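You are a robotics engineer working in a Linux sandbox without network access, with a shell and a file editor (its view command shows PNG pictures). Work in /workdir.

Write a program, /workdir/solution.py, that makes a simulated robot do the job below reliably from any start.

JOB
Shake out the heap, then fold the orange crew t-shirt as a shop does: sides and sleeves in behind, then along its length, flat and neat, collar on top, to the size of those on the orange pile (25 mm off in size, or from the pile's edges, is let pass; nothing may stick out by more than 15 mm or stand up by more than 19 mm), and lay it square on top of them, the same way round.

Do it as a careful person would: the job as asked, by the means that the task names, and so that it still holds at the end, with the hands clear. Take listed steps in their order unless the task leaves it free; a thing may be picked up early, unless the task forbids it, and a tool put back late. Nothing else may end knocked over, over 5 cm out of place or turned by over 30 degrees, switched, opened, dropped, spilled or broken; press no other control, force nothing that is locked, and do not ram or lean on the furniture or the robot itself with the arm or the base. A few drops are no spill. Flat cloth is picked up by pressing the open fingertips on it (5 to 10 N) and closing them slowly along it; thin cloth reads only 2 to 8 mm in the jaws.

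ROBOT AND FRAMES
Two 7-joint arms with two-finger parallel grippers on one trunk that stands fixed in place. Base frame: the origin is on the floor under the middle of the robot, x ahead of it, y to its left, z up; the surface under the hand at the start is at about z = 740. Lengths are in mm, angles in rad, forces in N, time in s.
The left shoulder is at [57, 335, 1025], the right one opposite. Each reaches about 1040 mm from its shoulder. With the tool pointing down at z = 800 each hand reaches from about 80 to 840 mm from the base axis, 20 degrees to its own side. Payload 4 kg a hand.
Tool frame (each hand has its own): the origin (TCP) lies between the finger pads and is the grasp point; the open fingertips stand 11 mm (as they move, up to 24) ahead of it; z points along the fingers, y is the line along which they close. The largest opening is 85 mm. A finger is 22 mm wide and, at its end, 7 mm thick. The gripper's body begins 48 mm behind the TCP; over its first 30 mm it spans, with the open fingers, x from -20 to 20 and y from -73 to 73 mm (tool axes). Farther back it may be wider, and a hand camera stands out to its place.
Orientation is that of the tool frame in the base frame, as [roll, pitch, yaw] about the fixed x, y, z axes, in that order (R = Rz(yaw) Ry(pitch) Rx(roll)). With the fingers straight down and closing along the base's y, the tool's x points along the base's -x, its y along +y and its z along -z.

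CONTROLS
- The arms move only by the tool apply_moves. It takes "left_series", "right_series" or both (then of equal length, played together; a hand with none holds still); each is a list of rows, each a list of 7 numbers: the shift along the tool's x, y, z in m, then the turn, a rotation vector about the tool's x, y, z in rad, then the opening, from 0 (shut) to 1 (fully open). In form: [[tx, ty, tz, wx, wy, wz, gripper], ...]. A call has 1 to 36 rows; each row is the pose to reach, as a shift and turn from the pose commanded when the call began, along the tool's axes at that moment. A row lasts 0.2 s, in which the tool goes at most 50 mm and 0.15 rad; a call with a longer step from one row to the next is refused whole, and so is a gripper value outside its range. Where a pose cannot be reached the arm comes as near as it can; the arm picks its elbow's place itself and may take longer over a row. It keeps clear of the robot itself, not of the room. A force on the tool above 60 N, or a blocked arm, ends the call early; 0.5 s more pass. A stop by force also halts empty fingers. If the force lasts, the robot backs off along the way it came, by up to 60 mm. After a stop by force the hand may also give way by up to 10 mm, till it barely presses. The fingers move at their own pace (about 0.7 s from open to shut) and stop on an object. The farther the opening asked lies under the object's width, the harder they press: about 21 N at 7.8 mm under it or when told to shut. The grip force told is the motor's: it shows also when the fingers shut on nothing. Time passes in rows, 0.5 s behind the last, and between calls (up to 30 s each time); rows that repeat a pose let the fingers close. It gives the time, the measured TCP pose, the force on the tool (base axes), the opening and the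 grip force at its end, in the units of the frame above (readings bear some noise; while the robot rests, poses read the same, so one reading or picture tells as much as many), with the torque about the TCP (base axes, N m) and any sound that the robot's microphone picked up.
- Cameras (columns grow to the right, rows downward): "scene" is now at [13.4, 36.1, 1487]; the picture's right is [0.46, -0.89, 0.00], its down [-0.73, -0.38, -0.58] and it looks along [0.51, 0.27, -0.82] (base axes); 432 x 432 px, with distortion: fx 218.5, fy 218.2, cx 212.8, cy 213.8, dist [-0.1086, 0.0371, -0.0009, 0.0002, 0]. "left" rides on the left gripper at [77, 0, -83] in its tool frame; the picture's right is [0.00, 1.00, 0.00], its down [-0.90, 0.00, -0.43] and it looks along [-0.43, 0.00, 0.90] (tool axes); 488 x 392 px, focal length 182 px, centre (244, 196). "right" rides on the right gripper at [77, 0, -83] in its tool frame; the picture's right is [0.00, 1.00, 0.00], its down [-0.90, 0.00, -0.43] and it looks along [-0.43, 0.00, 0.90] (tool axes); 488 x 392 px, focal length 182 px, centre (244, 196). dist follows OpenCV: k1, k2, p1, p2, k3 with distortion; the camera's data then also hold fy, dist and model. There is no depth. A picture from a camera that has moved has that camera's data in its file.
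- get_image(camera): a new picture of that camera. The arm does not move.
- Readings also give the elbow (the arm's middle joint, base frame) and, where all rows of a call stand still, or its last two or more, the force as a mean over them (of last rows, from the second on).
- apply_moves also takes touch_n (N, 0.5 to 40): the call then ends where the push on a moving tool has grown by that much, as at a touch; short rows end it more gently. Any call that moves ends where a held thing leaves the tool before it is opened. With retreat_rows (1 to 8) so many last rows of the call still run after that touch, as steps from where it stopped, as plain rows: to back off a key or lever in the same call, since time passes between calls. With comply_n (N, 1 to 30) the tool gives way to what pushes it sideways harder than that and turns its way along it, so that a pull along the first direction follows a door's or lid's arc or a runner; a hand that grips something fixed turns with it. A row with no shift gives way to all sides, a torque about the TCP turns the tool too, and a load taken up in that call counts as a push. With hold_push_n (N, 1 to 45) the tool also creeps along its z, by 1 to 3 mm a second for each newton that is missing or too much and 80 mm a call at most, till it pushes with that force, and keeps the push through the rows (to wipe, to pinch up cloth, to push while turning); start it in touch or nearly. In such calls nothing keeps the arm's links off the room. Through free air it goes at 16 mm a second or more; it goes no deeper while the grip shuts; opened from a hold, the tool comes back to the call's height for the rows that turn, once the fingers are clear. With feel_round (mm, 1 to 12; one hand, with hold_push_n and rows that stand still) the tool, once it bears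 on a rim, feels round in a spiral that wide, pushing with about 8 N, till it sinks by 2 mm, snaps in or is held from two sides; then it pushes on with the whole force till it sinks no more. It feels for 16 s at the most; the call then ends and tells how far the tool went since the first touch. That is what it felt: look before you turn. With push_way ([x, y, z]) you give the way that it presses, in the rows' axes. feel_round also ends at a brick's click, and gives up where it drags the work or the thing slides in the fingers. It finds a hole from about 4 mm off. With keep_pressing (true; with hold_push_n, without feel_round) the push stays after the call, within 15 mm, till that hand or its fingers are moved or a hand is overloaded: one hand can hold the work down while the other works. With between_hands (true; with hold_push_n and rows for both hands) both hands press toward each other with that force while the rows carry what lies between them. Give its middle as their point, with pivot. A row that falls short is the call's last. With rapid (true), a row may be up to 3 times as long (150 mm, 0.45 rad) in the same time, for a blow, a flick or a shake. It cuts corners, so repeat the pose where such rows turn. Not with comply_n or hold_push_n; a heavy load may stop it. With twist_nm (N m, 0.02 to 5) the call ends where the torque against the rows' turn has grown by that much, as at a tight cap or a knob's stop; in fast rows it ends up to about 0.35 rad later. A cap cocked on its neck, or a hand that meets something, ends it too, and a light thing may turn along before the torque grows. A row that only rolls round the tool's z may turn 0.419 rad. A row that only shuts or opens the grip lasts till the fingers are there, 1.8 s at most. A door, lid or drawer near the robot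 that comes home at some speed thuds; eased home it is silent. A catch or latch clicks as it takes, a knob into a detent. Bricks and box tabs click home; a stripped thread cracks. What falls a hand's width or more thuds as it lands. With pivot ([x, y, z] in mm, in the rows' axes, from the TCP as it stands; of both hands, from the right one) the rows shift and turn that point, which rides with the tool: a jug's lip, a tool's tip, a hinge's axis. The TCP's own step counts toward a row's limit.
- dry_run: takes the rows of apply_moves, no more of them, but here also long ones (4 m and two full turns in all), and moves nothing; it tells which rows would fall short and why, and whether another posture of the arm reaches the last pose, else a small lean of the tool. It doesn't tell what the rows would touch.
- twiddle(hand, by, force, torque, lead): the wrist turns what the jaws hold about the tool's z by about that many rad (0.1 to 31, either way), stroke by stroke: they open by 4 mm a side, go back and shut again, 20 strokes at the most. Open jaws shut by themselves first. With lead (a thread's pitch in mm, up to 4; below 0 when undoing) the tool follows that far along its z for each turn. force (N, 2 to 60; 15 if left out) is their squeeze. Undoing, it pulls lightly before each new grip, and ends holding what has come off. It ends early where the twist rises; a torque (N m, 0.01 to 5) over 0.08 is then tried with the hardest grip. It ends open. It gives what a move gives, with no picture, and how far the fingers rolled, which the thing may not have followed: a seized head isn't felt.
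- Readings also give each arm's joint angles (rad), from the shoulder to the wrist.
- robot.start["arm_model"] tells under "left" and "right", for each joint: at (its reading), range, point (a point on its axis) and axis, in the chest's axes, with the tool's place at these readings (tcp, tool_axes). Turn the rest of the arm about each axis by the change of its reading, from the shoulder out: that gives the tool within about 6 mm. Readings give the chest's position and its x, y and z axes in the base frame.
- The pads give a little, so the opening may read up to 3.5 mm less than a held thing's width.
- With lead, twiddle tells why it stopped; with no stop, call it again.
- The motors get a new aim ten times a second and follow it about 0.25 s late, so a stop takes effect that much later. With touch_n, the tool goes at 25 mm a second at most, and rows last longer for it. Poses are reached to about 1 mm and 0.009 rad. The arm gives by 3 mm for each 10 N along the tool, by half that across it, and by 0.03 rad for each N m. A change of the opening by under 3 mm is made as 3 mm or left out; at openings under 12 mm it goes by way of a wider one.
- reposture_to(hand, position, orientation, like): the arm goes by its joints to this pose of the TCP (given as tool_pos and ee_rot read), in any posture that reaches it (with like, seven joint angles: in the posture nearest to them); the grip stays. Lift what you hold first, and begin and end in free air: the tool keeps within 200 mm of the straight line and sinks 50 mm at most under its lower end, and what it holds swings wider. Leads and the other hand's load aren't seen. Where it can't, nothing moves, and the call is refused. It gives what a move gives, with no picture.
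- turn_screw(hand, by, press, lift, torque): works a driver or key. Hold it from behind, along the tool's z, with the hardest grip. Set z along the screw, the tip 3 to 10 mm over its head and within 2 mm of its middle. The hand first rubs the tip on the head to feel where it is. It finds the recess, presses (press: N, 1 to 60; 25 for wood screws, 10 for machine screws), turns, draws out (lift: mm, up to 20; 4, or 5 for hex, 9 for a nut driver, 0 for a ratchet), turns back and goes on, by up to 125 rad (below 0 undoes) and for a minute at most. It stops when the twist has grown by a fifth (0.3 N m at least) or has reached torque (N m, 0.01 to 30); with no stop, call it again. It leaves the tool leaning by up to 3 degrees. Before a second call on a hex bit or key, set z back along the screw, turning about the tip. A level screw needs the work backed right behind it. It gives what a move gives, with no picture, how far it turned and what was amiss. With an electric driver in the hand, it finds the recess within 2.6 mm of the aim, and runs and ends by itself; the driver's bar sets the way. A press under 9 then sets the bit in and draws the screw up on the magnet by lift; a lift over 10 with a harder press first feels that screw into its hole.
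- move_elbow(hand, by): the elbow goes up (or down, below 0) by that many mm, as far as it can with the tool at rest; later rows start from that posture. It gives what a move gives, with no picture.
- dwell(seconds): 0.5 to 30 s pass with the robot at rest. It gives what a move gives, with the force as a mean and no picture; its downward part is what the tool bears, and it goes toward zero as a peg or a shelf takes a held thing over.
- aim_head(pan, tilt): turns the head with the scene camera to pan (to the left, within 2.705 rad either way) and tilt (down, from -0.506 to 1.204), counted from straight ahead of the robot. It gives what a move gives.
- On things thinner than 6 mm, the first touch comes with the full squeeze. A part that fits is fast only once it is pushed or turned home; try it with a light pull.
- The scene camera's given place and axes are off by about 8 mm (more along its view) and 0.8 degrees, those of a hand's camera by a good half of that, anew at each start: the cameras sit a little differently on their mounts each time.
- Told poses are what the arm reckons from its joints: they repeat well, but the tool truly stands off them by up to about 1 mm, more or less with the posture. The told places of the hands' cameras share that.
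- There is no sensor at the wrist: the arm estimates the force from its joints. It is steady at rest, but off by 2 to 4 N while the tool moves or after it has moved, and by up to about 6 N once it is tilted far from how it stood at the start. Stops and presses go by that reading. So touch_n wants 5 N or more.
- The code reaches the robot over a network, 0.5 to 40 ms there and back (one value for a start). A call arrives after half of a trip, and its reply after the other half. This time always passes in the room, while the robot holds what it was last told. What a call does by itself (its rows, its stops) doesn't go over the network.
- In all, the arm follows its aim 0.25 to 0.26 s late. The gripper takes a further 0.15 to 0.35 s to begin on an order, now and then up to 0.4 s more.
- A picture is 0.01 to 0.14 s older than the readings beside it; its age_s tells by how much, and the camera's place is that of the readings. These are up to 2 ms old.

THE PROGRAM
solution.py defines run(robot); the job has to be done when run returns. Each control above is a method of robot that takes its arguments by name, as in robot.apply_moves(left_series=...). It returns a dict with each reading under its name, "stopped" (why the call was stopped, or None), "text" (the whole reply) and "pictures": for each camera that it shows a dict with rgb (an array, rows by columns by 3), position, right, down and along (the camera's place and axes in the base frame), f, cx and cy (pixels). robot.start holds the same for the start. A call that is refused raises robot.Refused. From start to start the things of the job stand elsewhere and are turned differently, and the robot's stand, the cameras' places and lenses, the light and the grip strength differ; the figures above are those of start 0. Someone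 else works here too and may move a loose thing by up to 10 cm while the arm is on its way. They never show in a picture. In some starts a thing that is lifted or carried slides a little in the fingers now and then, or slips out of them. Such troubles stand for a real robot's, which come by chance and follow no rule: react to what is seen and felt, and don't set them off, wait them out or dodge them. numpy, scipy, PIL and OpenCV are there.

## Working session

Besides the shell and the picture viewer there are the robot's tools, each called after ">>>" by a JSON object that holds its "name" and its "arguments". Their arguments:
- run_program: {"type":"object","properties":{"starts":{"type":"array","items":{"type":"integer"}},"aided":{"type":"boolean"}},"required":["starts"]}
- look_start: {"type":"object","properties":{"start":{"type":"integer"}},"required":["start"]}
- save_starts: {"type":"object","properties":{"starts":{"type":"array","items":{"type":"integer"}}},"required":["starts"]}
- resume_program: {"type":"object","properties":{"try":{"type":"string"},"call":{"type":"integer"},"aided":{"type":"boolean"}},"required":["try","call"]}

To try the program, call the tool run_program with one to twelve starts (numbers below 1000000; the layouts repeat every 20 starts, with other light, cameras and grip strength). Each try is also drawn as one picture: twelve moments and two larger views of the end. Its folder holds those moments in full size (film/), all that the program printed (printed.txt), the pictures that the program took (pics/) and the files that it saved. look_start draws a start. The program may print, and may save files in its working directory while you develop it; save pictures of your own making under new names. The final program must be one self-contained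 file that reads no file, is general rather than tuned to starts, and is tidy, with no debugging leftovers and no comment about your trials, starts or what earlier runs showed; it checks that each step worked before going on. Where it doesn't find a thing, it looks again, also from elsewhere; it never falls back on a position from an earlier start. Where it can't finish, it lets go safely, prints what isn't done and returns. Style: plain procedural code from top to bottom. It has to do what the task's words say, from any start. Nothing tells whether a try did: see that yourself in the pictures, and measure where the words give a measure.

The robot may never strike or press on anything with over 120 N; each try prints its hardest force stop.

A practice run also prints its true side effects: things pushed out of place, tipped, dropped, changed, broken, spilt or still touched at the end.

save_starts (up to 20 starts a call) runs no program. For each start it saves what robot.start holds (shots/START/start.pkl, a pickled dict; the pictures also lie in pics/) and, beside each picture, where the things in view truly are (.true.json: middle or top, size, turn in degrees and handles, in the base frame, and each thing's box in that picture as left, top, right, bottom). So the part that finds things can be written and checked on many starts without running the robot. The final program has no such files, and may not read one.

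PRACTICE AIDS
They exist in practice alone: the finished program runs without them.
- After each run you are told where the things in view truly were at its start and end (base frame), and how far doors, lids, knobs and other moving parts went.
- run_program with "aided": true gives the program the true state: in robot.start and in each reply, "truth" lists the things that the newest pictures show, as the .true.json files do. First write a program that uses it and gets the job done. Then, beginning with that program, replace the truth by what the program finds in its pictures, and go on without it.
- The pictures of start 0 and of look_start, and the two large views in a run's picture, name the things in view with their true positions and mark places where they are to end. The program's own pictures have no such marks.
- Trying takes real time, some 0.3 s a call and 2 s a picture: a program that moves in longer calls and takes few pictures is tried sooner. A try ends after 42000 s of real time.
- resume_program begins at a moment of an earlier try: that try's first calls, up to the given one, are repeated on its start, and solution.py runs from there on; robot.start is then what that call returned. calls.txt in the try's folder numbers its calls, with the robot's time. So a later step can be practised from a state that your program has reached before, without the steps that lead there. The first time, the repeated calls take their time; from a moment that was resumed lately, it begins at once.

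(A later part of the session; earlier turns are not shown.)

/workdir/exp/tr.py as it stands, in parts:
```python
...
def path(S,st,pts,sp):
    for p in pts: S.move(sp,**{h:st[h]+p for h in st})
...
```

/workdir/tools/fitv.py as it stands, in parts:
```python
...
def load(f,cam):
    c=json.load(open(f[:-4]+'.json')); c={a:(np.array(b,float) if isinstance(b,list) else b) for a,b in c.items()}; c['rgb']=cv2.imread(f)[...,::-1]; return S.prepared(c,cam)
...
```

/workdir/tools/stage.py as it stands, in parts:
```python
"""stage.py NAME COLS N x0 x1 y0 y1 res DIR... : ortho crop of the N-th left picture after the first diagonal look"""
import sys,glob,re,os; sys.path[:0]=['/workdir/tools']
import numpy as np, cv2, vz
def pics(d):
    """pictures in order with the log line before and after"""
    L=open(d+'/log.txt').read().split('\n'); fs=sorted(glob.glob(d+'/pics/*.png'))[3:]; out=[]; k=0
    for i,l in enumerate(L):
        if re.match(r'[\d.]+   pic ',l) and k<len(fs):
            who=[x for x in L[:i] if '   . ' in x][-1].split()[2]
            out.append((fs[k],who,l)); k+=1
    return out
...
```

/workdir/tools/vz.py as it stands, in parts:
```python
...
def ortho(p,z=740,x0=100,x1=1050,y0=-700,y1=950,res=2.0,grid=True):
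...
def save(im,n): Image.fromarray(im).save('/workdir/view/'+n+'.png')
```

View /workdir/view/pe.png

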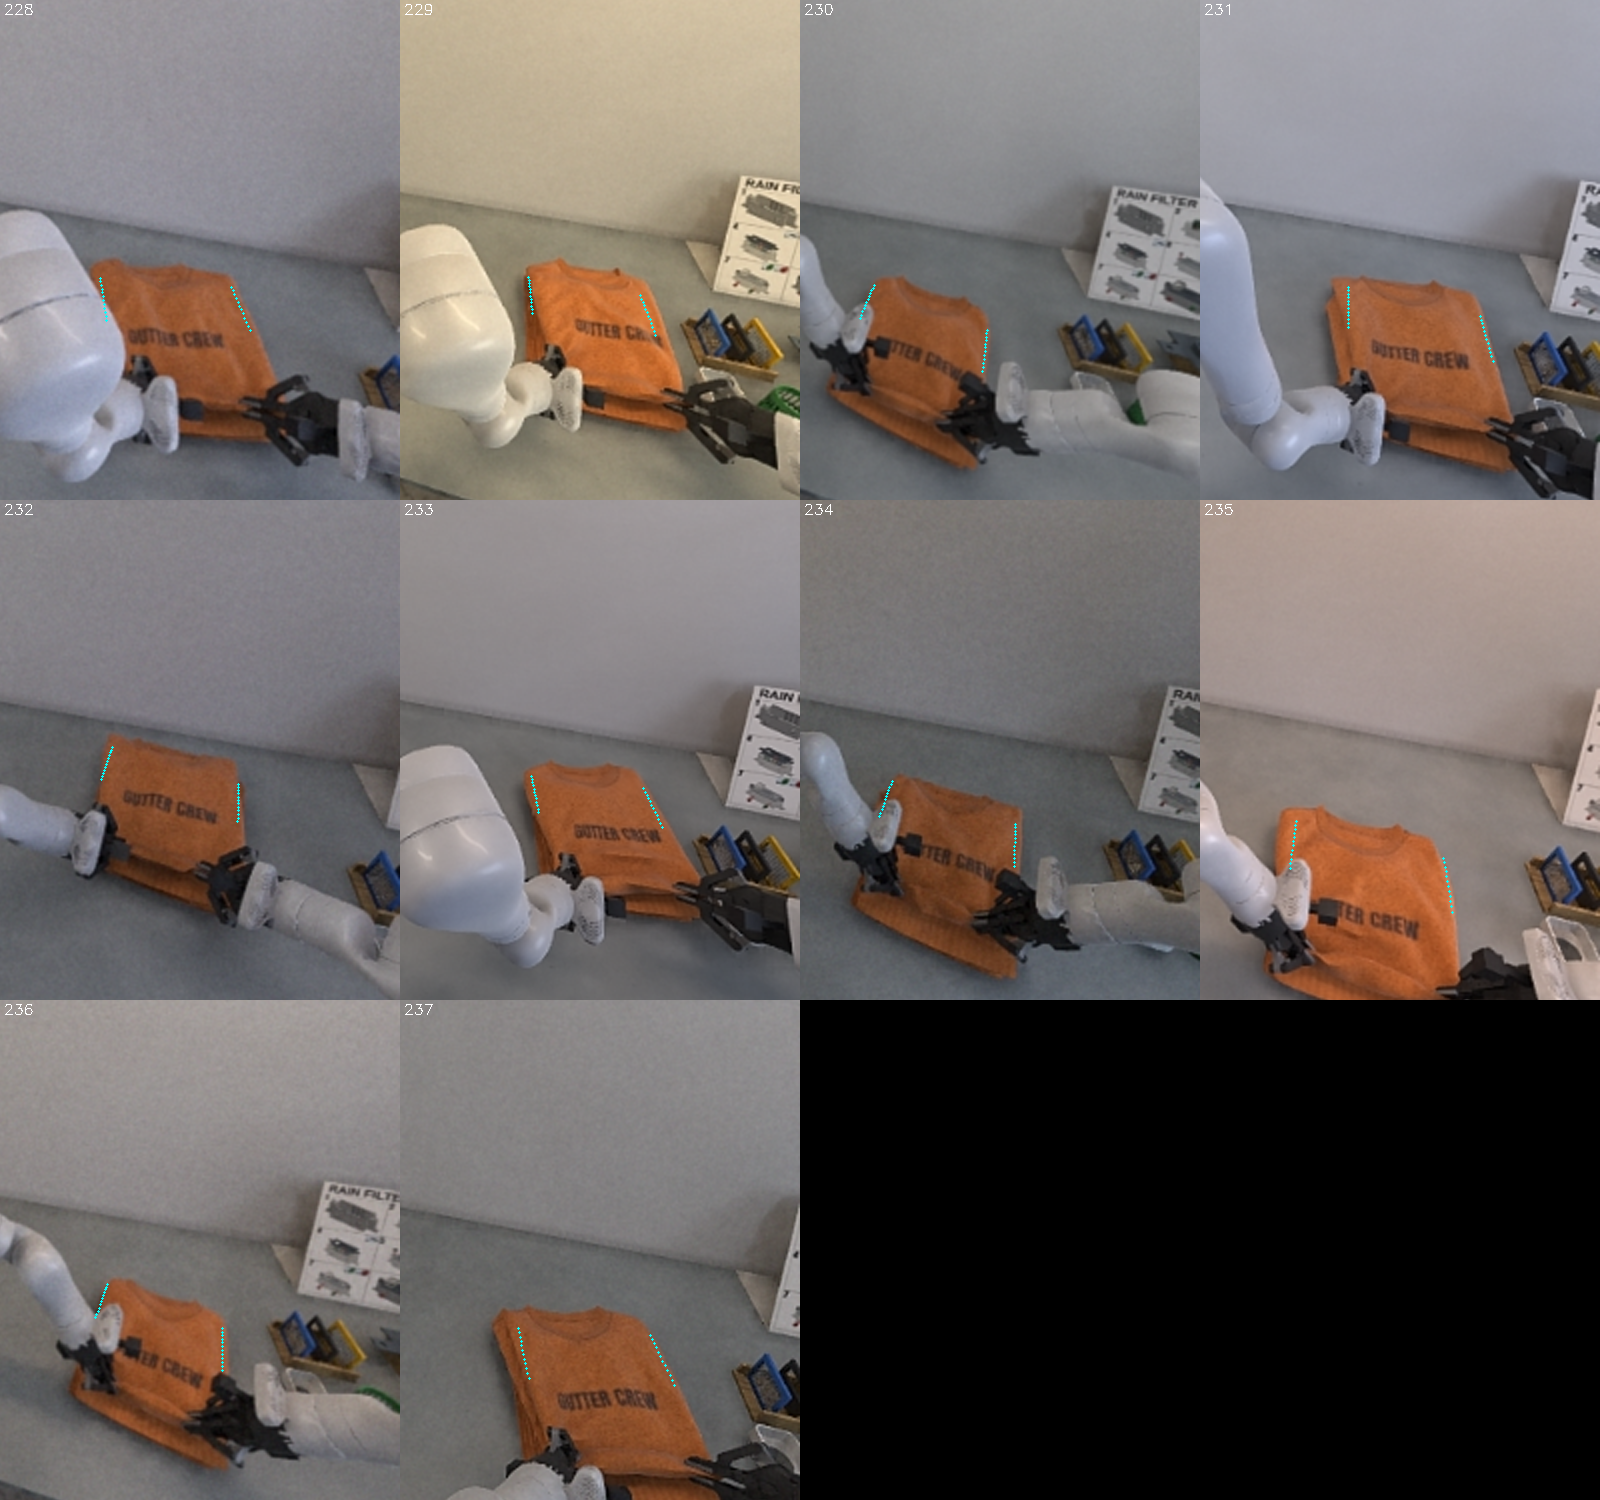

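```bash
cd /workdir && grep -vE "^\S+   pic" runs/019_start238/log.txt | sed -n '/FIT.*score=[89]\|FIT.*score=1[0-9][0-9][0-9]/,$p' | cut -c1-260 | head -60; python3 tools/corners.py runs/019_start238 runs/019_start239;  grep -vE "^\S+   pic" runs/019_start239/log.txt | sed -n '/ side {/,$p' | cut -c1-240 | head -60
```

```text
54.5 FIT {score=1125 origin=[923,255] angle=1.71 ink=0.00 face=None area=203 neck=0.71 sh=[0.93,0.84] sl=[0.12,0.75] side=[0.00,0.93] hem=[0.00,0.40]}
54.5 crease [-0.97,252] 13 2.11 [-241,565]
54.5 faint 4.57 3.65
54.5 faint 6.62 3.06
54.5 flap 216 484
54.5 pinch [431,400] 0 0
57.8   . press_and_shut<pinch_flap 9 | l [431,399,772] F[2, 0, -1] w25.1 lag1 q[-0.2, 0.6, -0.1, 2.1, 0.1, 0.4, -1.4]  t3655
59.2   . press_and_shut<pinch_flap 2 | l [431,399,771] F[2, -1, 0] w1.7 lag2 q[-0.2, 0.6, -0.1, 2.1, 0.1, 0.4, -1.4]  t3747
60.6   . press_and_shut<pinch_flap 4 | l [431,399,796] F[1, 0, 0] w1.7 lag2 q[-0.2, 0.6, -0.1, 2.1, 0.1, 0.5, -1.4]  t3837
61.3   . spread_out<pinch_flap 1 | l [432,399,775] F[2, 0, 0] w1.7 lag1 q[-0.2, 0.6, -0.1, 2.1, 0.1, 0.4, -1.4]  t3880
63.8   . spread_out<pinch_flap 3 | l [430,400,812] F[1, 1, -1] w25.7 lag1 q[-0.3, 0.5, -0.1, 2.1, 0.1, 0.6, -1.4]  t4027
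63.8 pinch [441,372] 24 1
65.2   . press_and_shut<pinch_flap 4 | l [441,371,771] F[0, 0, 0] w30.4 lag1 q[-0.2, 0.6, -0.1, 2.1, 0.1, 0.4, -1.4]  t4111
66.6   . press_and_shut<pinch_flap 2 | l [441,370,770] F[1, 1, 1] w7.9 lag1 q[-0.2, 0.6, -0.1, 2.1, 0.1, 0.4, -1.4]  t4204
67.9   . press_and_shut<pinch_flap 4 | l [440,371,795] F[1, 1, 0] w3.6 lag1 q[-0.2, 0.6, -0.1, 2.1, 0.1, 0.5, -1.4]  t4283
68.8   . pinch_flap<open_flap 2 | l [470,353,815] F[1, 2, 0] w3.6 lag1 q[-0.1, 0.6, -0.1, 1.9, 0.1, 0.6, -1.5]  t4336
68.8 drawn 3.60 [2.51,2.88,-0.90,-0.80,-0.30,-0.80,-0.08,0.76,-0.67,-0.86,-1.59,-0.09,-1.49,-1.16,-0.26,0.33,0.07,0.62,0.37] [-0.67,-0.64,0.29,0.04,0.21,0.03,0.11,0.72,0.36,0.77,0.25,0.52,0.15,0.45,0.54,0.56,0.21,0.16,0.12]
72.2   . swing_over<open_flap 14 | l [881,83,809] F[0, 0, 0] w3.6 lag2 q[0.2, 1.3, -0.4, 0.6, 0.4, 0.8, -0.1]  t4548
72.2 follow [7.15,-13,0.18] 12 49 144
72.2 SETBACK the shirt did not open flat
73.9   . let_go<free_hands 4 | l [881,84,910] F[3, 0, -1] w40.3 lag2 q[0.2, 1.2, -0.4, 0.4, 0.4, 1.0, -0.1]  t4654
77.4   . take_lowest_point<lay_from_far_ends 11 | l [520,639,1079] F[2, 0, 1] w40.3 lag1 q[-0.8, 0.5, -0.3, 1.1, 0.2, 1.4, -0.1] | r [451,255,1546] F[2, 0, 0] w5.0 lag2 q[0.8, 0.3, -0.3, 0.9, 0.2, 0.4, -0.1]  t4836
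80.2   . shake<take_lowest_point 6 | r [451,255,1546] F[1, -1, 0] w5.0 lag1 q[0.8, 0.3, -0.2, 0.9, 0.2, 0.4, -0.1]  t4976
80.2 hang right 633
83.5   . take_lowest_point<lay_from_far_ends 13 | l [475,211,1033] F[2, 0, 1] w85.1 lag1 q[-0.4, 0.1, -0.7, 1.9, 0.1, 0.7, -0.1] | r [834,84,1199] F[1, 1, 0] w5.0 lag1 q[0.5, 0.7, -0.0, 1.1, 0.1, -0.0, -0.1]  t5172
83.5 trail 311 655
85.7   . take_lowest_point<lay_from_far_ends 6 | l [476,211,1033] F[1, 0, 0] w85.1 lag1 q[0.3, 0.3, 0.0, 1.5, -0.0, 1.3, -1.5]  t5362
85.7 pinch {left=[581,245]} 50 0
87.9   . press_and_shut<pinch 8 | l [582,244,764] F[1, 1, 4] w50.5 lag2 q[0.4, 0.9, 0.3, 1.6, -0.4, 0.8, -2.3]  t5516
89.5   . press_and_shut<pinch 2 | l [582,244,767] F[1, 2, 5] w3.6 lag3 q[0.4, 0.9, 0.3, 1.6, -0.4, 0.8, -2.3]  t5621
91.5   . press_and_shut<pinch 4 | l [582,244,790] F[1, 0, 1] w3.6 lag1 q[0.4, 0.8, 0.4, 1.5, -0.4, 0.8, -2.4]  t5749
94.8   . raise_between<lay_from_far_ends 10 | l [522,625,1441] F[2, -2, -1] w3.6 lag1 q[-0.2, -0.1, 0.3, 1.2, 0.0, 0.8, -1.0] | r [523,28,1440] F[2, 0, 1] w4.3 lag1 q[0.7, 0.0, 0.1, 1.2, -0.0, 0.7, -0.6]  t5994
97.8   . raise_between<lay_from_far_ends 7 | l [522,686,1439] F[3, -4, -1] w3.6 lag1 q[-0.3, -0.0, 0.4, 1.2, -0.0, 0.7, -0.9] | r [522,-32,1440] F[2, 1, 0] w5.0 lag1 q[0.7, -0.1, 0.1, 1.2, -0.0, 0.8, -0.6]  t6161
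97.8 span 595 720 719
100.3   . raise_between<lay_from_far_ends 10 | l [523,686,1438] F[2, -2, -2] w3.3 lag1 q[-0.3, -0.0, 0.4, 1.2, -0.0, 0.7, -0.9] | r [522,-32,1440] F[0, 0, 0] w5.0 lag1 q[0.6, -0.1, 0.1, 1.2, -0.0, 0.8, -0.6]  t6295
100.3 depth 442
102.7   . lay_down<lay_from_far_ends 9 | l [366,812,1237] F[2, -3, 0] w3.3 lag2 q[-0.6, 0.2, 0.6, 1.2, -0.2, 1.2, -0.2] | r [226,108,1238] F[0, 2, 1] w5.0 lag2 q[1.0, 0.1, -0.2, 1.1, 0.1, 1.5, -1.4]  t6436
102.7 lay
106.0   . lay_down<lay_from_far_ends 13 | l [845,490,791] F[0, 0, -1] w3.3 lag2 q[0.0, 1.3, 0.5, 0.6, -0.2, 1.0, -0.7] | r [401,-65,826] F[1, 2, 1] w5.0 lag4 q[0.6, 0.6, -0.1, 1.9, 0.1, 0.7, -1.4]  t6627
106.7   . spread_out<lay_down 1 | l [845,490,773] F[1, -2, 0] w3.3 lag3 q[0.0, 1.3, 0.5, 0.6, -0.2, 1.0, -0.7]  t6671
108.9   . spread_out<lay_down 4 | l [845,490,868] F[1, 1, 0] w51.5 lag2 q[0.0, 1.2, 0.5, 0.5, -0.2, 1.2, -0.7]  t6801
112.1   . look<shake_out 7 | l [306,382,1291] F[1, -1, 0] w85.1 lag3 q[0.4, -0.4, 0.3, 1.4, 0.1, 1.7, -0.0]  t7000
112.1 FIT {score=1237 origin=[938,241] angle=1.67 ink=0.00 face=None area=202 neck=0.93 sh=[0.77,0.93] sl=[0.11,0.92] side=[0.00,0.75] hem=[0.00,0.27]}
112.1 crease [-1.03,272] 18 2.94 [-246,569]
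112.1 faint 3.14 2.71
112.1 faint 1.51 2.32
112.1 flap 240 489
112.1 pinch [444,428] 0 0
114.8   . press_and_shut<pinch_flap 9 | l [446,432,770] F[1, 0, 1] w24.8 lag4 q[-0.1, 0.7, 0.3, 2.0, -0.4, 0.5, -0.9]  t7170
115.7   . press_and_shut<pinch_flap 2 | l [445,431,769] F[2, 1, -1] w0.0 lag3 q[-0.1, 0.7, 0.3, 2.0, -0.4, 0.5, -0.9]  t7230
117.2   . press_and_shut<pinch_flap 4 | l [446,431,794] F[2, 0, 0] w0.0 lag3 q[-0.0, 0.6, 0.3, 2.0, -0.3, 0.6, -0.9]  t7314
117.2 pinch [450,423] 0 1
118.5   . press_and_shut<pinch_flap 4 | l [451,426,769] F[1, 1, 1] w30.7 lag4 q[-0.0, 0.7, 0.3, 2.0, -0.4, 0.5, -0.9]  t7391
119.5   . press_and_shut<pinch_flap 2 | l [451,426,769] F[2, 0, -1] w2.0 lag3 q[-0.0, 0.7, 0.3, 2.0, -0.4, 0.5, -0.9]  t7448
120.8   . press_and_shut<pinch_flap 4 | l [451,426,794] F[2, 1, 0] w1.7 lag3 q[-0.0, 0.6, 0.3, 2.0, -0.4, 0.6, -0.9]  t7560
121.5   . spread_out<pinch_flap 1 | l [451,426,773] F[1, 0, 0] w1.7 lag3 q[-0.0, 0.7, 0.3, 2.0, -0.4, 0.5, -0.9]  t7626
123.1   . spread_out<pinch_flap 3 | l [452,426,810] F[1, 2, 0] w24.8 lag4 q[0.0, 0.6, 0.4, 2.0, -0.3, 0.6, -0.9]  t7765
123.1 pinch [459,394] 24 2
124.5   . press_and_shut<pinch_flap 4 | l [460,397,769] F[1, 0, 2] w37.6 lag4 q[0.0, 0.7, 0.3, 2.0, -0.4, 0.5, -1.0]  t7876
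125.9   . press_and_shut<pinch_flap 2 | l [460,397,769] F[1, -1, 3] w6.3 lag3 q[0.0, 0.7, 0.3, 2.0, -0.4, 0.5, -1.0]  t7985
019 239 (617,0|642,-6) (97,20|418,-127) (9,20|342,-128) (-9,19|325,-127) (-27,19|305,-129) (-39,16|305,-130) (-46,-117|-34,-218) E(15,-111|356,-211) E(15,-111|379,-213)
77.0 side {right=[350,511] left=[224,22]} [12,12,10,4.08,3.70,4.15,4.18,4.63,2.79,-0.68,-4.14,-5.46,0.40,6.27,13] -1.90 12
77.0 pinch {left=[870,463] right=[369,520]} 38 0
81.3   . press_and_shut<pinch 9 | l [857,465,766] F[0, 0, -2] w38.0 lag4 q[-0.3, 1.2, -0.3, 1.0, 0.6, 0.4, -0.4] | r [363,504,765] F[0, 1, 2] w37.6 lag1 q[1.2, 1.3, -0.1, 0.9, 0.5, 0.1, -0.5]  t4680
82.8   . press_and_shut<pinch 2 | l [856,465,767] F[1, -2, 3] w3.0 lag4 q[-0.3, 1.2, -0.3, 1.0, 0.6, 0.4, -0.4] | r [363,503,766] F[0, 1, 2] w7.2 lag2 q[1.2, 1.3, -0.1, 1.0, 0.5, 0.1, -0.5]  t4747
84.9   . press_and_shut<pinch 4 | l [856,464,790] F[-1, 0, 0] w3.0 lag4 q[-0.3, 1.1, -0.4, 1.0, 0.6, 0.5, -0.4] | r [363,504,791] F[0, 1, 0] w3.4 lag2 q[1.2, 1.2, -0.1, 1.0, 0.5, 0.1, -0.5]  t4860
84.9 follow [-2.46,8,1.90] 72 89 134
88.3   . swing_over<fold_over 10 | l [868,267,788] F[-1, 1, -1] w3.0 lag5 q[-0.1, 1.2, -0.4, 1.0, 0.6, 0.6, -0.4] | r [420,146,788] F[0, 1, 1] w3.0 lag1 q[0.8, 0.8, -0.0, 1.7, -0.1, 0.3, -1.3]  t5049
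88.3 follow [-2.09,7.10,2.47] 62 83 134
88.3 short {left=6.98 right=5.26} 11 [3.41,5.28,6.22,6.66,5.64,3.31,0.39,-2.19,-2.86,-0.26,1.05,3.88,9,11,13]
92.0   . swing_over<fold_over 12 | l [870,255,788] F[-1, 0, -3] w3.0 lag5 q[-0.1, 1.2, -0.4, 1.0, 0.6, 0.6, -0.4] | r [449,138,788] F[-1, 0, 1] w3.0 lag1 q[0.8, 0.8, -0.1, 1.6, -0.1, 0.4, -1.2]  t5343
92.0 follow [-2.09,7.22,2.41] 58 79 134
92.0 short {left=3.40 right=6.50} -4.57 [-0.66,0.77,2.91,10,13,11,9,6.04,5.19,3.04,3.88,5.08,5.88,7.65,5.27]
93.0   . fold_over<fold_left_side 1 | l [871,254,782] F[1, 3, -2] w3.0 lag4 q[-0.1, 1.2, -0.4, 1.0, 0.6, 0.6, -0.4] | r [449,138,780] F[0, 1, 2] w3.0 lag1 q[0.8, 0.8, -0.1, 1.6, -0.1, 0.4, -1.2]  t5417
94.8   . let_go<fold_over 4 | l [875,216,880] F[1, 0, -3] w24.3 lag5 q[0.0, 1.1, -0.4, 0.8, 0.6, 0.8, -0.3] | r [454,99,879] F[0, -1, -1] w24.3 lag1 q[0.7, 0.6, -0.1, 1.7, -0.1, 0.5, -1.2]  t5520
97.7   . look<fold_length 7 | l [307,382,1292] F[-1, 3, 0] w85.1 lag3 q[-0.8, -0.3, -0.2, 1.4, -0.3, 1.7, 0.5] | r [372,35,1194] F[1, 0, -1] w84.7 lag1 q[0.7, 0.1, -0.3, 1.4, 0.1, 1.3, -0.3]  t5533
97.7 strip [[-97,-114,-127,-136,-143,-143,-125],[108,120,132,138,135,139,134]] -20 682
97.7 hem -2.08 [-94,111] 344 99 12
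97.7 pinch {left=[903,262]} 74 0
101.8   . press_and_shut<pinch 9 | l [896,266,762] F[0, 0, 3] w73.7 lag5 q[0.0, 1.4, -0.4, 0.5, 0.7, 0.9, -0.5] | r [420,-340,1200] F[2, 2, -1] w84.7 lag1 q[0.1, 0.1, 0.2, 1.2, -0.0, 1.8, 0.0]  t5564
103.8   . press_and_shut<pinch 2 | l [893,263,770] F[-1, 0, 6] w1.9 lag5 q[0.0, 1.3, -0.4, 0.6, 0.7, 0.9, -0.5]  t5654
105.2   . press_and_shut<pinch 4 | l [892,265,789] F[1, 2, -1] w1.9 lag5 q[0.0, 1.3, -0.4, 0.5, 0.6, 0.9, -0.5]  t5716
106.0   . spread_out<pinch 1 | l [892,264,770] F[-2, 0, 1] w1.9 lag5 q[0.0, 1.3, -0.4, 0.6, 0.7, 0.9, -0.5]  t5756
108.0   . spread_out<pinch 3 | l [893,264,806] F[-2, 0, -2] w74.1 lag5 q[0.0, 1.3, -0.4, 0.5, 0.6, 1.0, -0.5]  t5833
108.0 pinch {left=[895,261]} 74 1
109.3   . press_and_shut<pinch 4 | l [890,264,759] F[1, -1, 5] w85.5 lag4 q[0.0, 1.3, -0.4, 0.6, 0.6, 0.9, -0.5] | r [420,-340,1200] F[2, 1, -1] w84.7 lag1 q[0.1, 0.1, 0.2, 1.2, -0.0, 1.8, 0.0]  t5867
110.8   . press_and_shut<pinch 2 | l [885,264,767] F[-1, 0, 4] w53.2 lag5 q[0.0, 1.3, -0.4, 0.6, 0.7, 0.9, -0.5]  t5941
112.6   . press_and_shut<pinch 4 | l [884,263,788] F[-3, 1, -1] w9.9 lag4 q[0.0, 1.3, -0.4, 0.6, 0.6, 0.9, -0.5]  t6027
115.6   . swing_over<fold_length 12 | l [373,188,798] F[-1, -1, 0] w3.4 lag5 q[-0.6, 0.9, -0.8, 2.1, 0.2, 0.6, -0.4]  t6161
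115.6 follow [-0.06,2.80,0.20] 69 86 92
115.6 short 72 [3.04,556] 110 [nan,nan,53,72,76,89,nan,nan,nan,nan]
118.7   . swing_over<fold_length 12 | l [283,178,798] F[-1, -1, 2] w3.4 lag5 q[-0.6, 0.8, -0.8, 2.4, 0.1, 0.3, -0.4]  t6312
118.7 follow [-3.55,2.22,0.08] 58 72 92
118.7 short 15 [3.04,646] 110 [-6.36,-1.46,6.03,12,21,48,76,nan,nan,80]
121.7   . swing_over<fold_length 12 | l [254,173,798] F[-1, 0, 2] w3.4 lag5 q[-0.5, 0.8, -0.8, 2.5, 0.1, 0.2, -0.4]  t6470
121.7 follow [-12,1.45,0.01] 46 59 92
121.7 short 13 [3.04,673] 110 [-16,-13,-11,-1.51,9,40,75,nan,86,50]
124.7   . swing_over<fold_length 12 | l [233,171,811] F[0, 0, -1] w3.4 lag16 q[-0.5, 0.7, -0.9, 2.5, 0.1, 0.2, -0.5]  t6628
125.9   . swing_over<fold_length 2 | l [233,170,810] F[-1, -1, 0] w3.4 lag15 q[-0.6, 0.7, -1.0, 2.5, 0.4, 0.2, -0.8]  t6687
125.9 follow [-13,0.65,-0.09] 31 45 92
125.9 short 15 [3.04,696] 110 [-28,-22,-20,-10,-4.58,25,69,86,62,36]
127.7   . fold_length<persist 1 | l [234,169,804] F[-1, 1, 0] w3.4 lag1 q[-0.6, 0.8, -1.0, 2.5, 0.8, 0.2, -1.2]  t6777
129.2   . let_go<fold_length 4 | l [234,169,804] F[-2, 1, -1] w29.6 lag107 q[-0.6, 0.8, -1.0, 2.5, 0.8, 0.2, -1.2]  t6853
131.6   . let_go<fold_length 4 | l [196,164,903] F[0, -1, -1] w29.6 lag1 q[-0.9, 0.9, -1.8, 2.5, 0.7, 0.8, -1.6]  t6931
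134.2   . picture_from_above<find_pile 6 | l [480,660,1150] F[0, 0, 0] w85.1 lag1 q[-1.2, 0.9, -1.9, 1.1, 1.2, 1.9, -0.7] | r [496,-218,1136] F[3, 0, -1] w84.7 lag1 q[0.3, 0.2, 0.0, 1.3, 0.0, 1.4, -0.3]  t6937
134.2 pile {origin=[589,-218] angle=0.08 size=[343,266] top=779}
136.8   . picture_from_above<lift_onto_pile 5 | l [480,660,1151] F[0, 1, 0] w85.1 lag1 q[-1.2, 0.9, -1.9, 1.1, 1.2, 1.9, -0.7] | r [329,150,1137] F[0, 0, 0] w84.7 lag1 q[1.1, 0.6, -0.2, 0.8, 0.2, 1.7, -1.2]  t6946
136.8 strip [[-92,-144,-137,-137,-135,-127,-119],[-6.65,92,126,133,136,139,135]] 291 683
136.8 packet [-87,-10] [-132,136] {left=367 right=349} 325
136.8 pinch {left=[521,229] right=[563,67]} 64 0
140.2   . press_and_shut<pinch 10 | l [521,240,766] F[0, -3, 5] w64.2 lag2 q[-0.8, 1.9, -1.9, 1.7, 1.4, 1.4, 0.5] | r [568,57,766] F[0, 0, 4] w63.8 lag2 q[-0.1, 1.6, -1.5, 1.2, 1.1, 1.1, 0.7]  t6985
142.5   . press_and_shut<pinch 2 | l [521,243,768] F[-3, 0, 5] w4.6 lag1 q[-0.8, 1.9, -1.9, 1.7, 1.4, 1.4, 0.5] | r [569,54,767] F[1, 2, 2] w6.5 lag2 q[-0.1, 1.6, -1.5, 1.2, 1.0, 1.1, 0.7]  t7164
143.8   . press_and_shut<pinch 4 | l [521,243,792] F[-1, -1, 0] w4.6 lag0 q[-0.8, 1.8, -1.9, 1.7, 1.4, 1.4, 0.4] | r [568,54,791] F[2, 0, -2] w4.6 lag1 q[-0.1, 1.5, -1.5, 1.2, 1.0, 1.1, 0.7]  t7280
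145.3   . spread_out<pinch 1 | l [521,243,772] F[0, -2, 1] w4.6 lag0 q[-0.8, 1.9, -1.9, 1.7, 1.4, 1.4, 0.5] | r [568,54,772] F[2, -1, 1] w4.6 lag1 q[-0.1, 1.6, -1.5, 1.2, 1.0, 1.1, 0.7]  t7389
148.1   . spread_out<pinch 3 | l [521,243,808] F[-2, 1, 0] w63.8 lag1 q[-0.8, 1.8, -1.9, 1.7, 1.3, 1.5, 0.4] | r [567,55,809] F[2, 0, -1] w63.8 lag1 q[-0.1, 1.5, -1.5, 1.2, 1.0, 1.1, 0.7]  t7625
148.1 pinch {left=[514,226] right=[556,72]} 64 1
149.4   . press_and_shut<pinch 4 | l [514,233,763] F[-1, -4, 7] w78.7 lag2 q[-0.8, 1.9, -1.9, 1.8, 1.4, 1.4, 0.4] | r [559,65,763] F[-2, -2, 5] w78.3 lag3 q[-0.1, 1.6, -1.5, 1.2, 1.1, 1.1, 0.7]  t7709
151.4   . press_and_shut<pinch 2 | l [514,240,768] F[-3, 0, 7] w7.2 lag2 q[-0.8, 1.9, -1.9, 1.8, 1.4, 1.4, 0.4] | r [560,59,769] F[-3, -2, 6] w8.0 lag3 q[-0.1, 1.6, -1.5, 1.2, 1.0, 1.1, 0.7]  t7917
152.9   . press_and_shut<pinch 4 | l [514,239,790] F[-1, 1, -1] w7.2 lag1 q[-0.8, 1.8, -1.9, 1.8, 1.4, 1.4, 0.4] | r [560,59,791] F[0, -2, 1] w7.6 lag1 q[-0.1, 1.5, -1.5, 1.2, 1.0, 1.1, 0.6]  t8047
155.6   . lift_onto_pile<persist 10 | l [373,221,1118] F[0, -1, -1] w6.8 lag1 q[-0.9, 1.2, -2.4, 1.8, 0.8, 1.6, 0.0] | r [402,28,1178] F[-1, 0, 3] w7.2 lag1 q[-0.3, 0.9, -1.9, 1.4, 0.7, 1.4, 0.3]  t8208
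155.6 pile sides [[13,12,12,11,11,11,11,12,12,11,11],[3.27,4.12,4.82,4.81,4.90,4.76,4.70,4.72,4.84,4.74,4.91]]
```

```bash
cd /workdir && python3 - <<'EOF'
import sys; sys.path[:0]=['tools']
import numpy as np, cv2, vz
from stage import pics
rows=[]
for d,sel in (('runs/019_start238',None),('runs/019_start239',None)):
    P=pics(d)
    for k,(f,w,l) in enumerate(P): print(d[-3:],k,f[-14:],w,l.split()[0])
EOF
```

```text
238 0 /005_right.png picture_from_above<find_pile 5.8
238 1 /007_right.png picture_from_above<find_pile 6.9
238 2 s/009_left.png look<shake_out 8.9
238 3 /010_right.png look<shake_out 8.9
238 4 /019_scene.png shake<take_lowest_point 20.7
238 5 s/021_left.png take_lowest_point<lay_from_far_ends 24.6
238 6 /032_scene.png raise_between<lay_from_far_ends 41.4
238 7 /034_scene.png lay_down<lay_from_far_ends 43.7
238 8 s/040_left.png look<shake_out 54.5
238 9 /041_scene.png look<shake_out 54.5
238 10 /042_scene.png look<shake_out 54.5
238 11 /049_scene.png spread_out<pinch_flap 63.8
238 12 /054_scene.png pinch_flap<open_flap 68.8
238 13 /056_scene.png swing_over<open_flap 72.2
238 14 /061_scene.png shake<take_lowest_point 80.2
238 15 s/063_left.png take_lowest_point<lay_from_far_ends 83.5
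238 16 /074_scene.png raise_between<lay_from_far_ends 100.3
238 17 /076_scene.png lay_down<lay_from_far_ends 102.7
238 18 s/082_left.png look<shake_out 112.1
238 19 /083_scene.png look<shake_out 112.1
238 20 /087_scene.png press_and_shut<pinch_flap 117.2
238 21 /093_scene.png spread_out<pinch_flap 123.1
238 22 /098_scene.png pinch_flap<open_flap 128.3
238 23 /102_scene.png spread_out<pinch_flap 131.3
238 24 /107_scene.png pinch_flap<open_flap 137.0
238 25 /109_scene.png swing_over<open_flap 140.4
239 0 /005_right.png picture_from_above<find_pile 6.1
239 1 /007_right.png picture_from_above<find_pile 7.2
239 2 s/009_left.png look<shake_out 9.1
239 3 /010_right.png look<shake_out 9.1
239 4 /019_scene.png shake<take_lowest_point 23.2
239 5 s/021_left.png take_lowest_point<lay_from_far_ends 26.8
239 6 /032_scene.png raise_between<lay_from_far_ends 44.2
239 7 /034_scene.png lay_down<lay_from_far_ends 46.6
239 8 s/040_left.png look<shake_out 57.6
239 9 /041_scene.png look<shake_out 57.6
239 10 /042_scene.png look<shake_out 57.6
239 11 /048_scene.png pinch_flap<open_flap 64.8
239 12 /050_scene.png swing_over<open_flap 68.3
239 13 /051_scene.png swing_over<open_flap 68.3
239 14 /053_scene.png swing_over<fold_over 70.9
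239 15 s/058_left.png look<fold_left_side 77.0
239 16 /059_right.png look<fold_left_side 77.0
239 17 /064_scene.png press_and_shut<pinch 84.9
239 18 /066_scene.png swing_over<fold_over 88.3
239 19 /068_scene.png swing_over<fold_over 92.0
239 20 s/073_left.png look<fold_length 97.7
239 21 /074_right.png look<fold_length 97.7
239 22 /087_scene.png swing_over<fold_length 115.6
239 23 /089_scene.png swing_over<fold_length 118.7
239 24 /091_scene.png swing_over<fold_length 121.7
239 25 /094_scene.png swing_over<fold_length 125.9
239 26 /100_right.png picture_from_above<find_pile 134.2
239 27 /102_right.png picture_from_above<lift_onto_pile 136.8
239 28 /114_scene.png lift_onto_pile<persist 155.6
239 29 /118_scene.png lay_on_pile<lift_onto_pile 163.9
239 30 /122_right.png picture_from_above<bumps_on_pile 170.8
239 31 /124_right.png picture_from_above<bumps_on_pile 172.1
239 32 /130_right.png picture_from_above<bumps_on_pile 182.3
239 33 /133_right.png picture_from_above<bumps_on_pile 183.6
239 34 /140_right.png picture_from_above<bumps_on_pile 195.1
239 35 /142_right.png picture_from_above<bumps_on_pile 196.4
239 36 /144_right.png picture_from_above<overhang 197.6
239 37 /146_right.png finale<run 200.4
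```

```bash
cd /workdir && cat > tools/seq.py <<'EOF'
"""seq.py NAME COLS x0 x1 y0 y1 res DIR:idx,idx... : ortho crops of chosen pictures"""
import sys; sys.path[:0]=['/workdir/tools']
import numpy as np, cv2, vz
from stage import pics
n,c=sys.argv[1],int(sys.argv[2]); x0,x1,y0,y1,res=map(float,sys.argv[3:8]); ims=[]
for a in sys.argv[8:]:
    d,ix=a.split(':'); P=pics(d)
    for i in ix.split(','):
        f=P[int(i)][0]; im=vz.ortho(vz.load(f),746,x0,x1,y0,y1,res,True).copy()
        cv2.putText(im,f.split('start')[-1].replace('/pics',''),(30,26),0,.5,(255,255,255)); ims.append(im)
while len(ims)%c: ims.append(ims[0]*0)
vz.save(np.vstack([np.hstack(ims[i:i+c]) for i in range(0,len(ims),c)]),n)
EOF
python3 tools/seq.py sq 4 200 1000 -150 700 2 runs/019_start238:8,12,13,18,22,24,25 runs/019_start239:20,22,23,27; grep " pic " runs/019_start238/log.txt | sed -n '9,14p;19,26p' | cut -c1-260
```

```text
54.5   pic left {centre=[494,255,750] corners=[[234,235,741],[422,-85,797],[864,500,756],[371,548,752]] top_z=824 own_corners=[[854,499,751],[409,415,751],[395,-57,799],[375,512,741]] lies_open=0.58 neck=[268,164,742]}
54.5   pic scene {centre=[494,255,750] corners=[[234,235,741],[422,-85,797],[864,500,756],[371,548,752]] top_z=824 own_corners=[[854,499,751],[409,415,751],[395,-57,799],[375,512,741]] lies_open=0.58 neck=[268,164,742]}
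54.5   pic scene {centre=[494,255,750] corners=[[234,235,741],[422,-85,797],[864,500,756],[371,548,752]] top_z=824 own_corners=[[854,499,751],[409,415,751],[395,-57,799],[375,512,741]] lies_open=0.58 neck=[268,164,742]}
63.8   pic scene {centre=[494,255,750] corners=[[234,235,741],[422,-85,797],[864,500,756],[371,547,752]] top_z=824 own_corners=[[854,499,751],[410,416,751],[394,-57,799],[375,512,741]] lies_open=0.58 neck=[268,164,742]}
68.8   pic scene {centre=[493,254,751] corners=[[234,235,741],[422,-85,797],[860,500,756],[372,547,753]] top_z=824 own_corners=[[850,499,751],[454,397,778],[394,-57,799],[375,512,741]] lies_open=0.57 neck=[268,164,742]}
72.2   pic scene {centre=[568,200,752] corners=[[385,529,751],[362,-50,763],[936,69,805],[887,485,744]] top_z=825 own_corners=[[881,480,753],[930,100,798],[394,-57,799],[372,505,741]] lies_open=0.85 neck=[273,150,742]}
112.1   pic left {centre=[518,253,750] corners=[[255,251,742],[438,-91,783],[879,471,743],[391,564,742]] top_z=822 own_corners=[[863,490,742],[477,403,741],[397,-60,798],[376,543,744]] lies_open=0.58 neck=[285,177,742]}
112.1   pic scene {centre=[518,253,750] corners=[[255,251,742],[438,-91,783],[879,471,743],[391,564,742]] top_z=822 own_corners=[[863,490,742],[477,403,741],[397,-61,798],[376,543,744]] lies_open=0.58 neck=[285,177,742]}
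117.2   pic scene {centre=[518,253,749] corners=[[255,251,742],[438,-91,783],[879,471,743],[391,564,742]] top_z=822 own_corners=[[863,490,742],[476,403,741],[397,-60,798],[376,543,744]] lies_open=0.58 neck=[285,177,742]}
123.1   pic scene {centre=[516,252,749] corners=[[274,96,742],[438,-91,783],[875,473,746],[397,559,749]] top_z=822 own_corners=[[861,492,742],[472,400,742],[397,-60,798],[383,538,752]] lies_open=0.58 neck=[286,177,742]}
128.3   pic scene {centre=[522,248,753] corners=[[284,107,742],[437,-92,783],[869,474,755],[476,532,749]] top_z=822 own_corners=[[861,492,742],[488,380,784],[397,-61,798],[458,514,751]] lies_open=0.51 neck=[305,185,742]}
131.3   pic scene {centre=[519,251,751] corners=[[285,105,742],[437,-92,783],[868,474,755],[476,535,749]] top_z=822 own_corners=[[861,492,742],[459,399,749],[397,-61,797],[458,517,751]] lies_open=0.51 neck=[304,184,742]}
137.0   pic scene {centre=[521,248,754] corners=[[288,108,742],[437,-92,783],[866,474,757],[489,522,748]] top_z=822 own_corners=[[861,492,742],[474,385,781],[397,-61,798],[470,506,750]] lies_open=0.49 neck=[311,187,742]}
140.4   pic scene {centre=[721,98,758] corners=[[385,-53,811],[438,-95,788],[965,113,758],[860,473,742]] top_z=823 own_corners=[[860,473,742],[898,68,782],[398,-60,798],[869,192,755]] lies_open=0.37 neck=[634,121,751]}
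```

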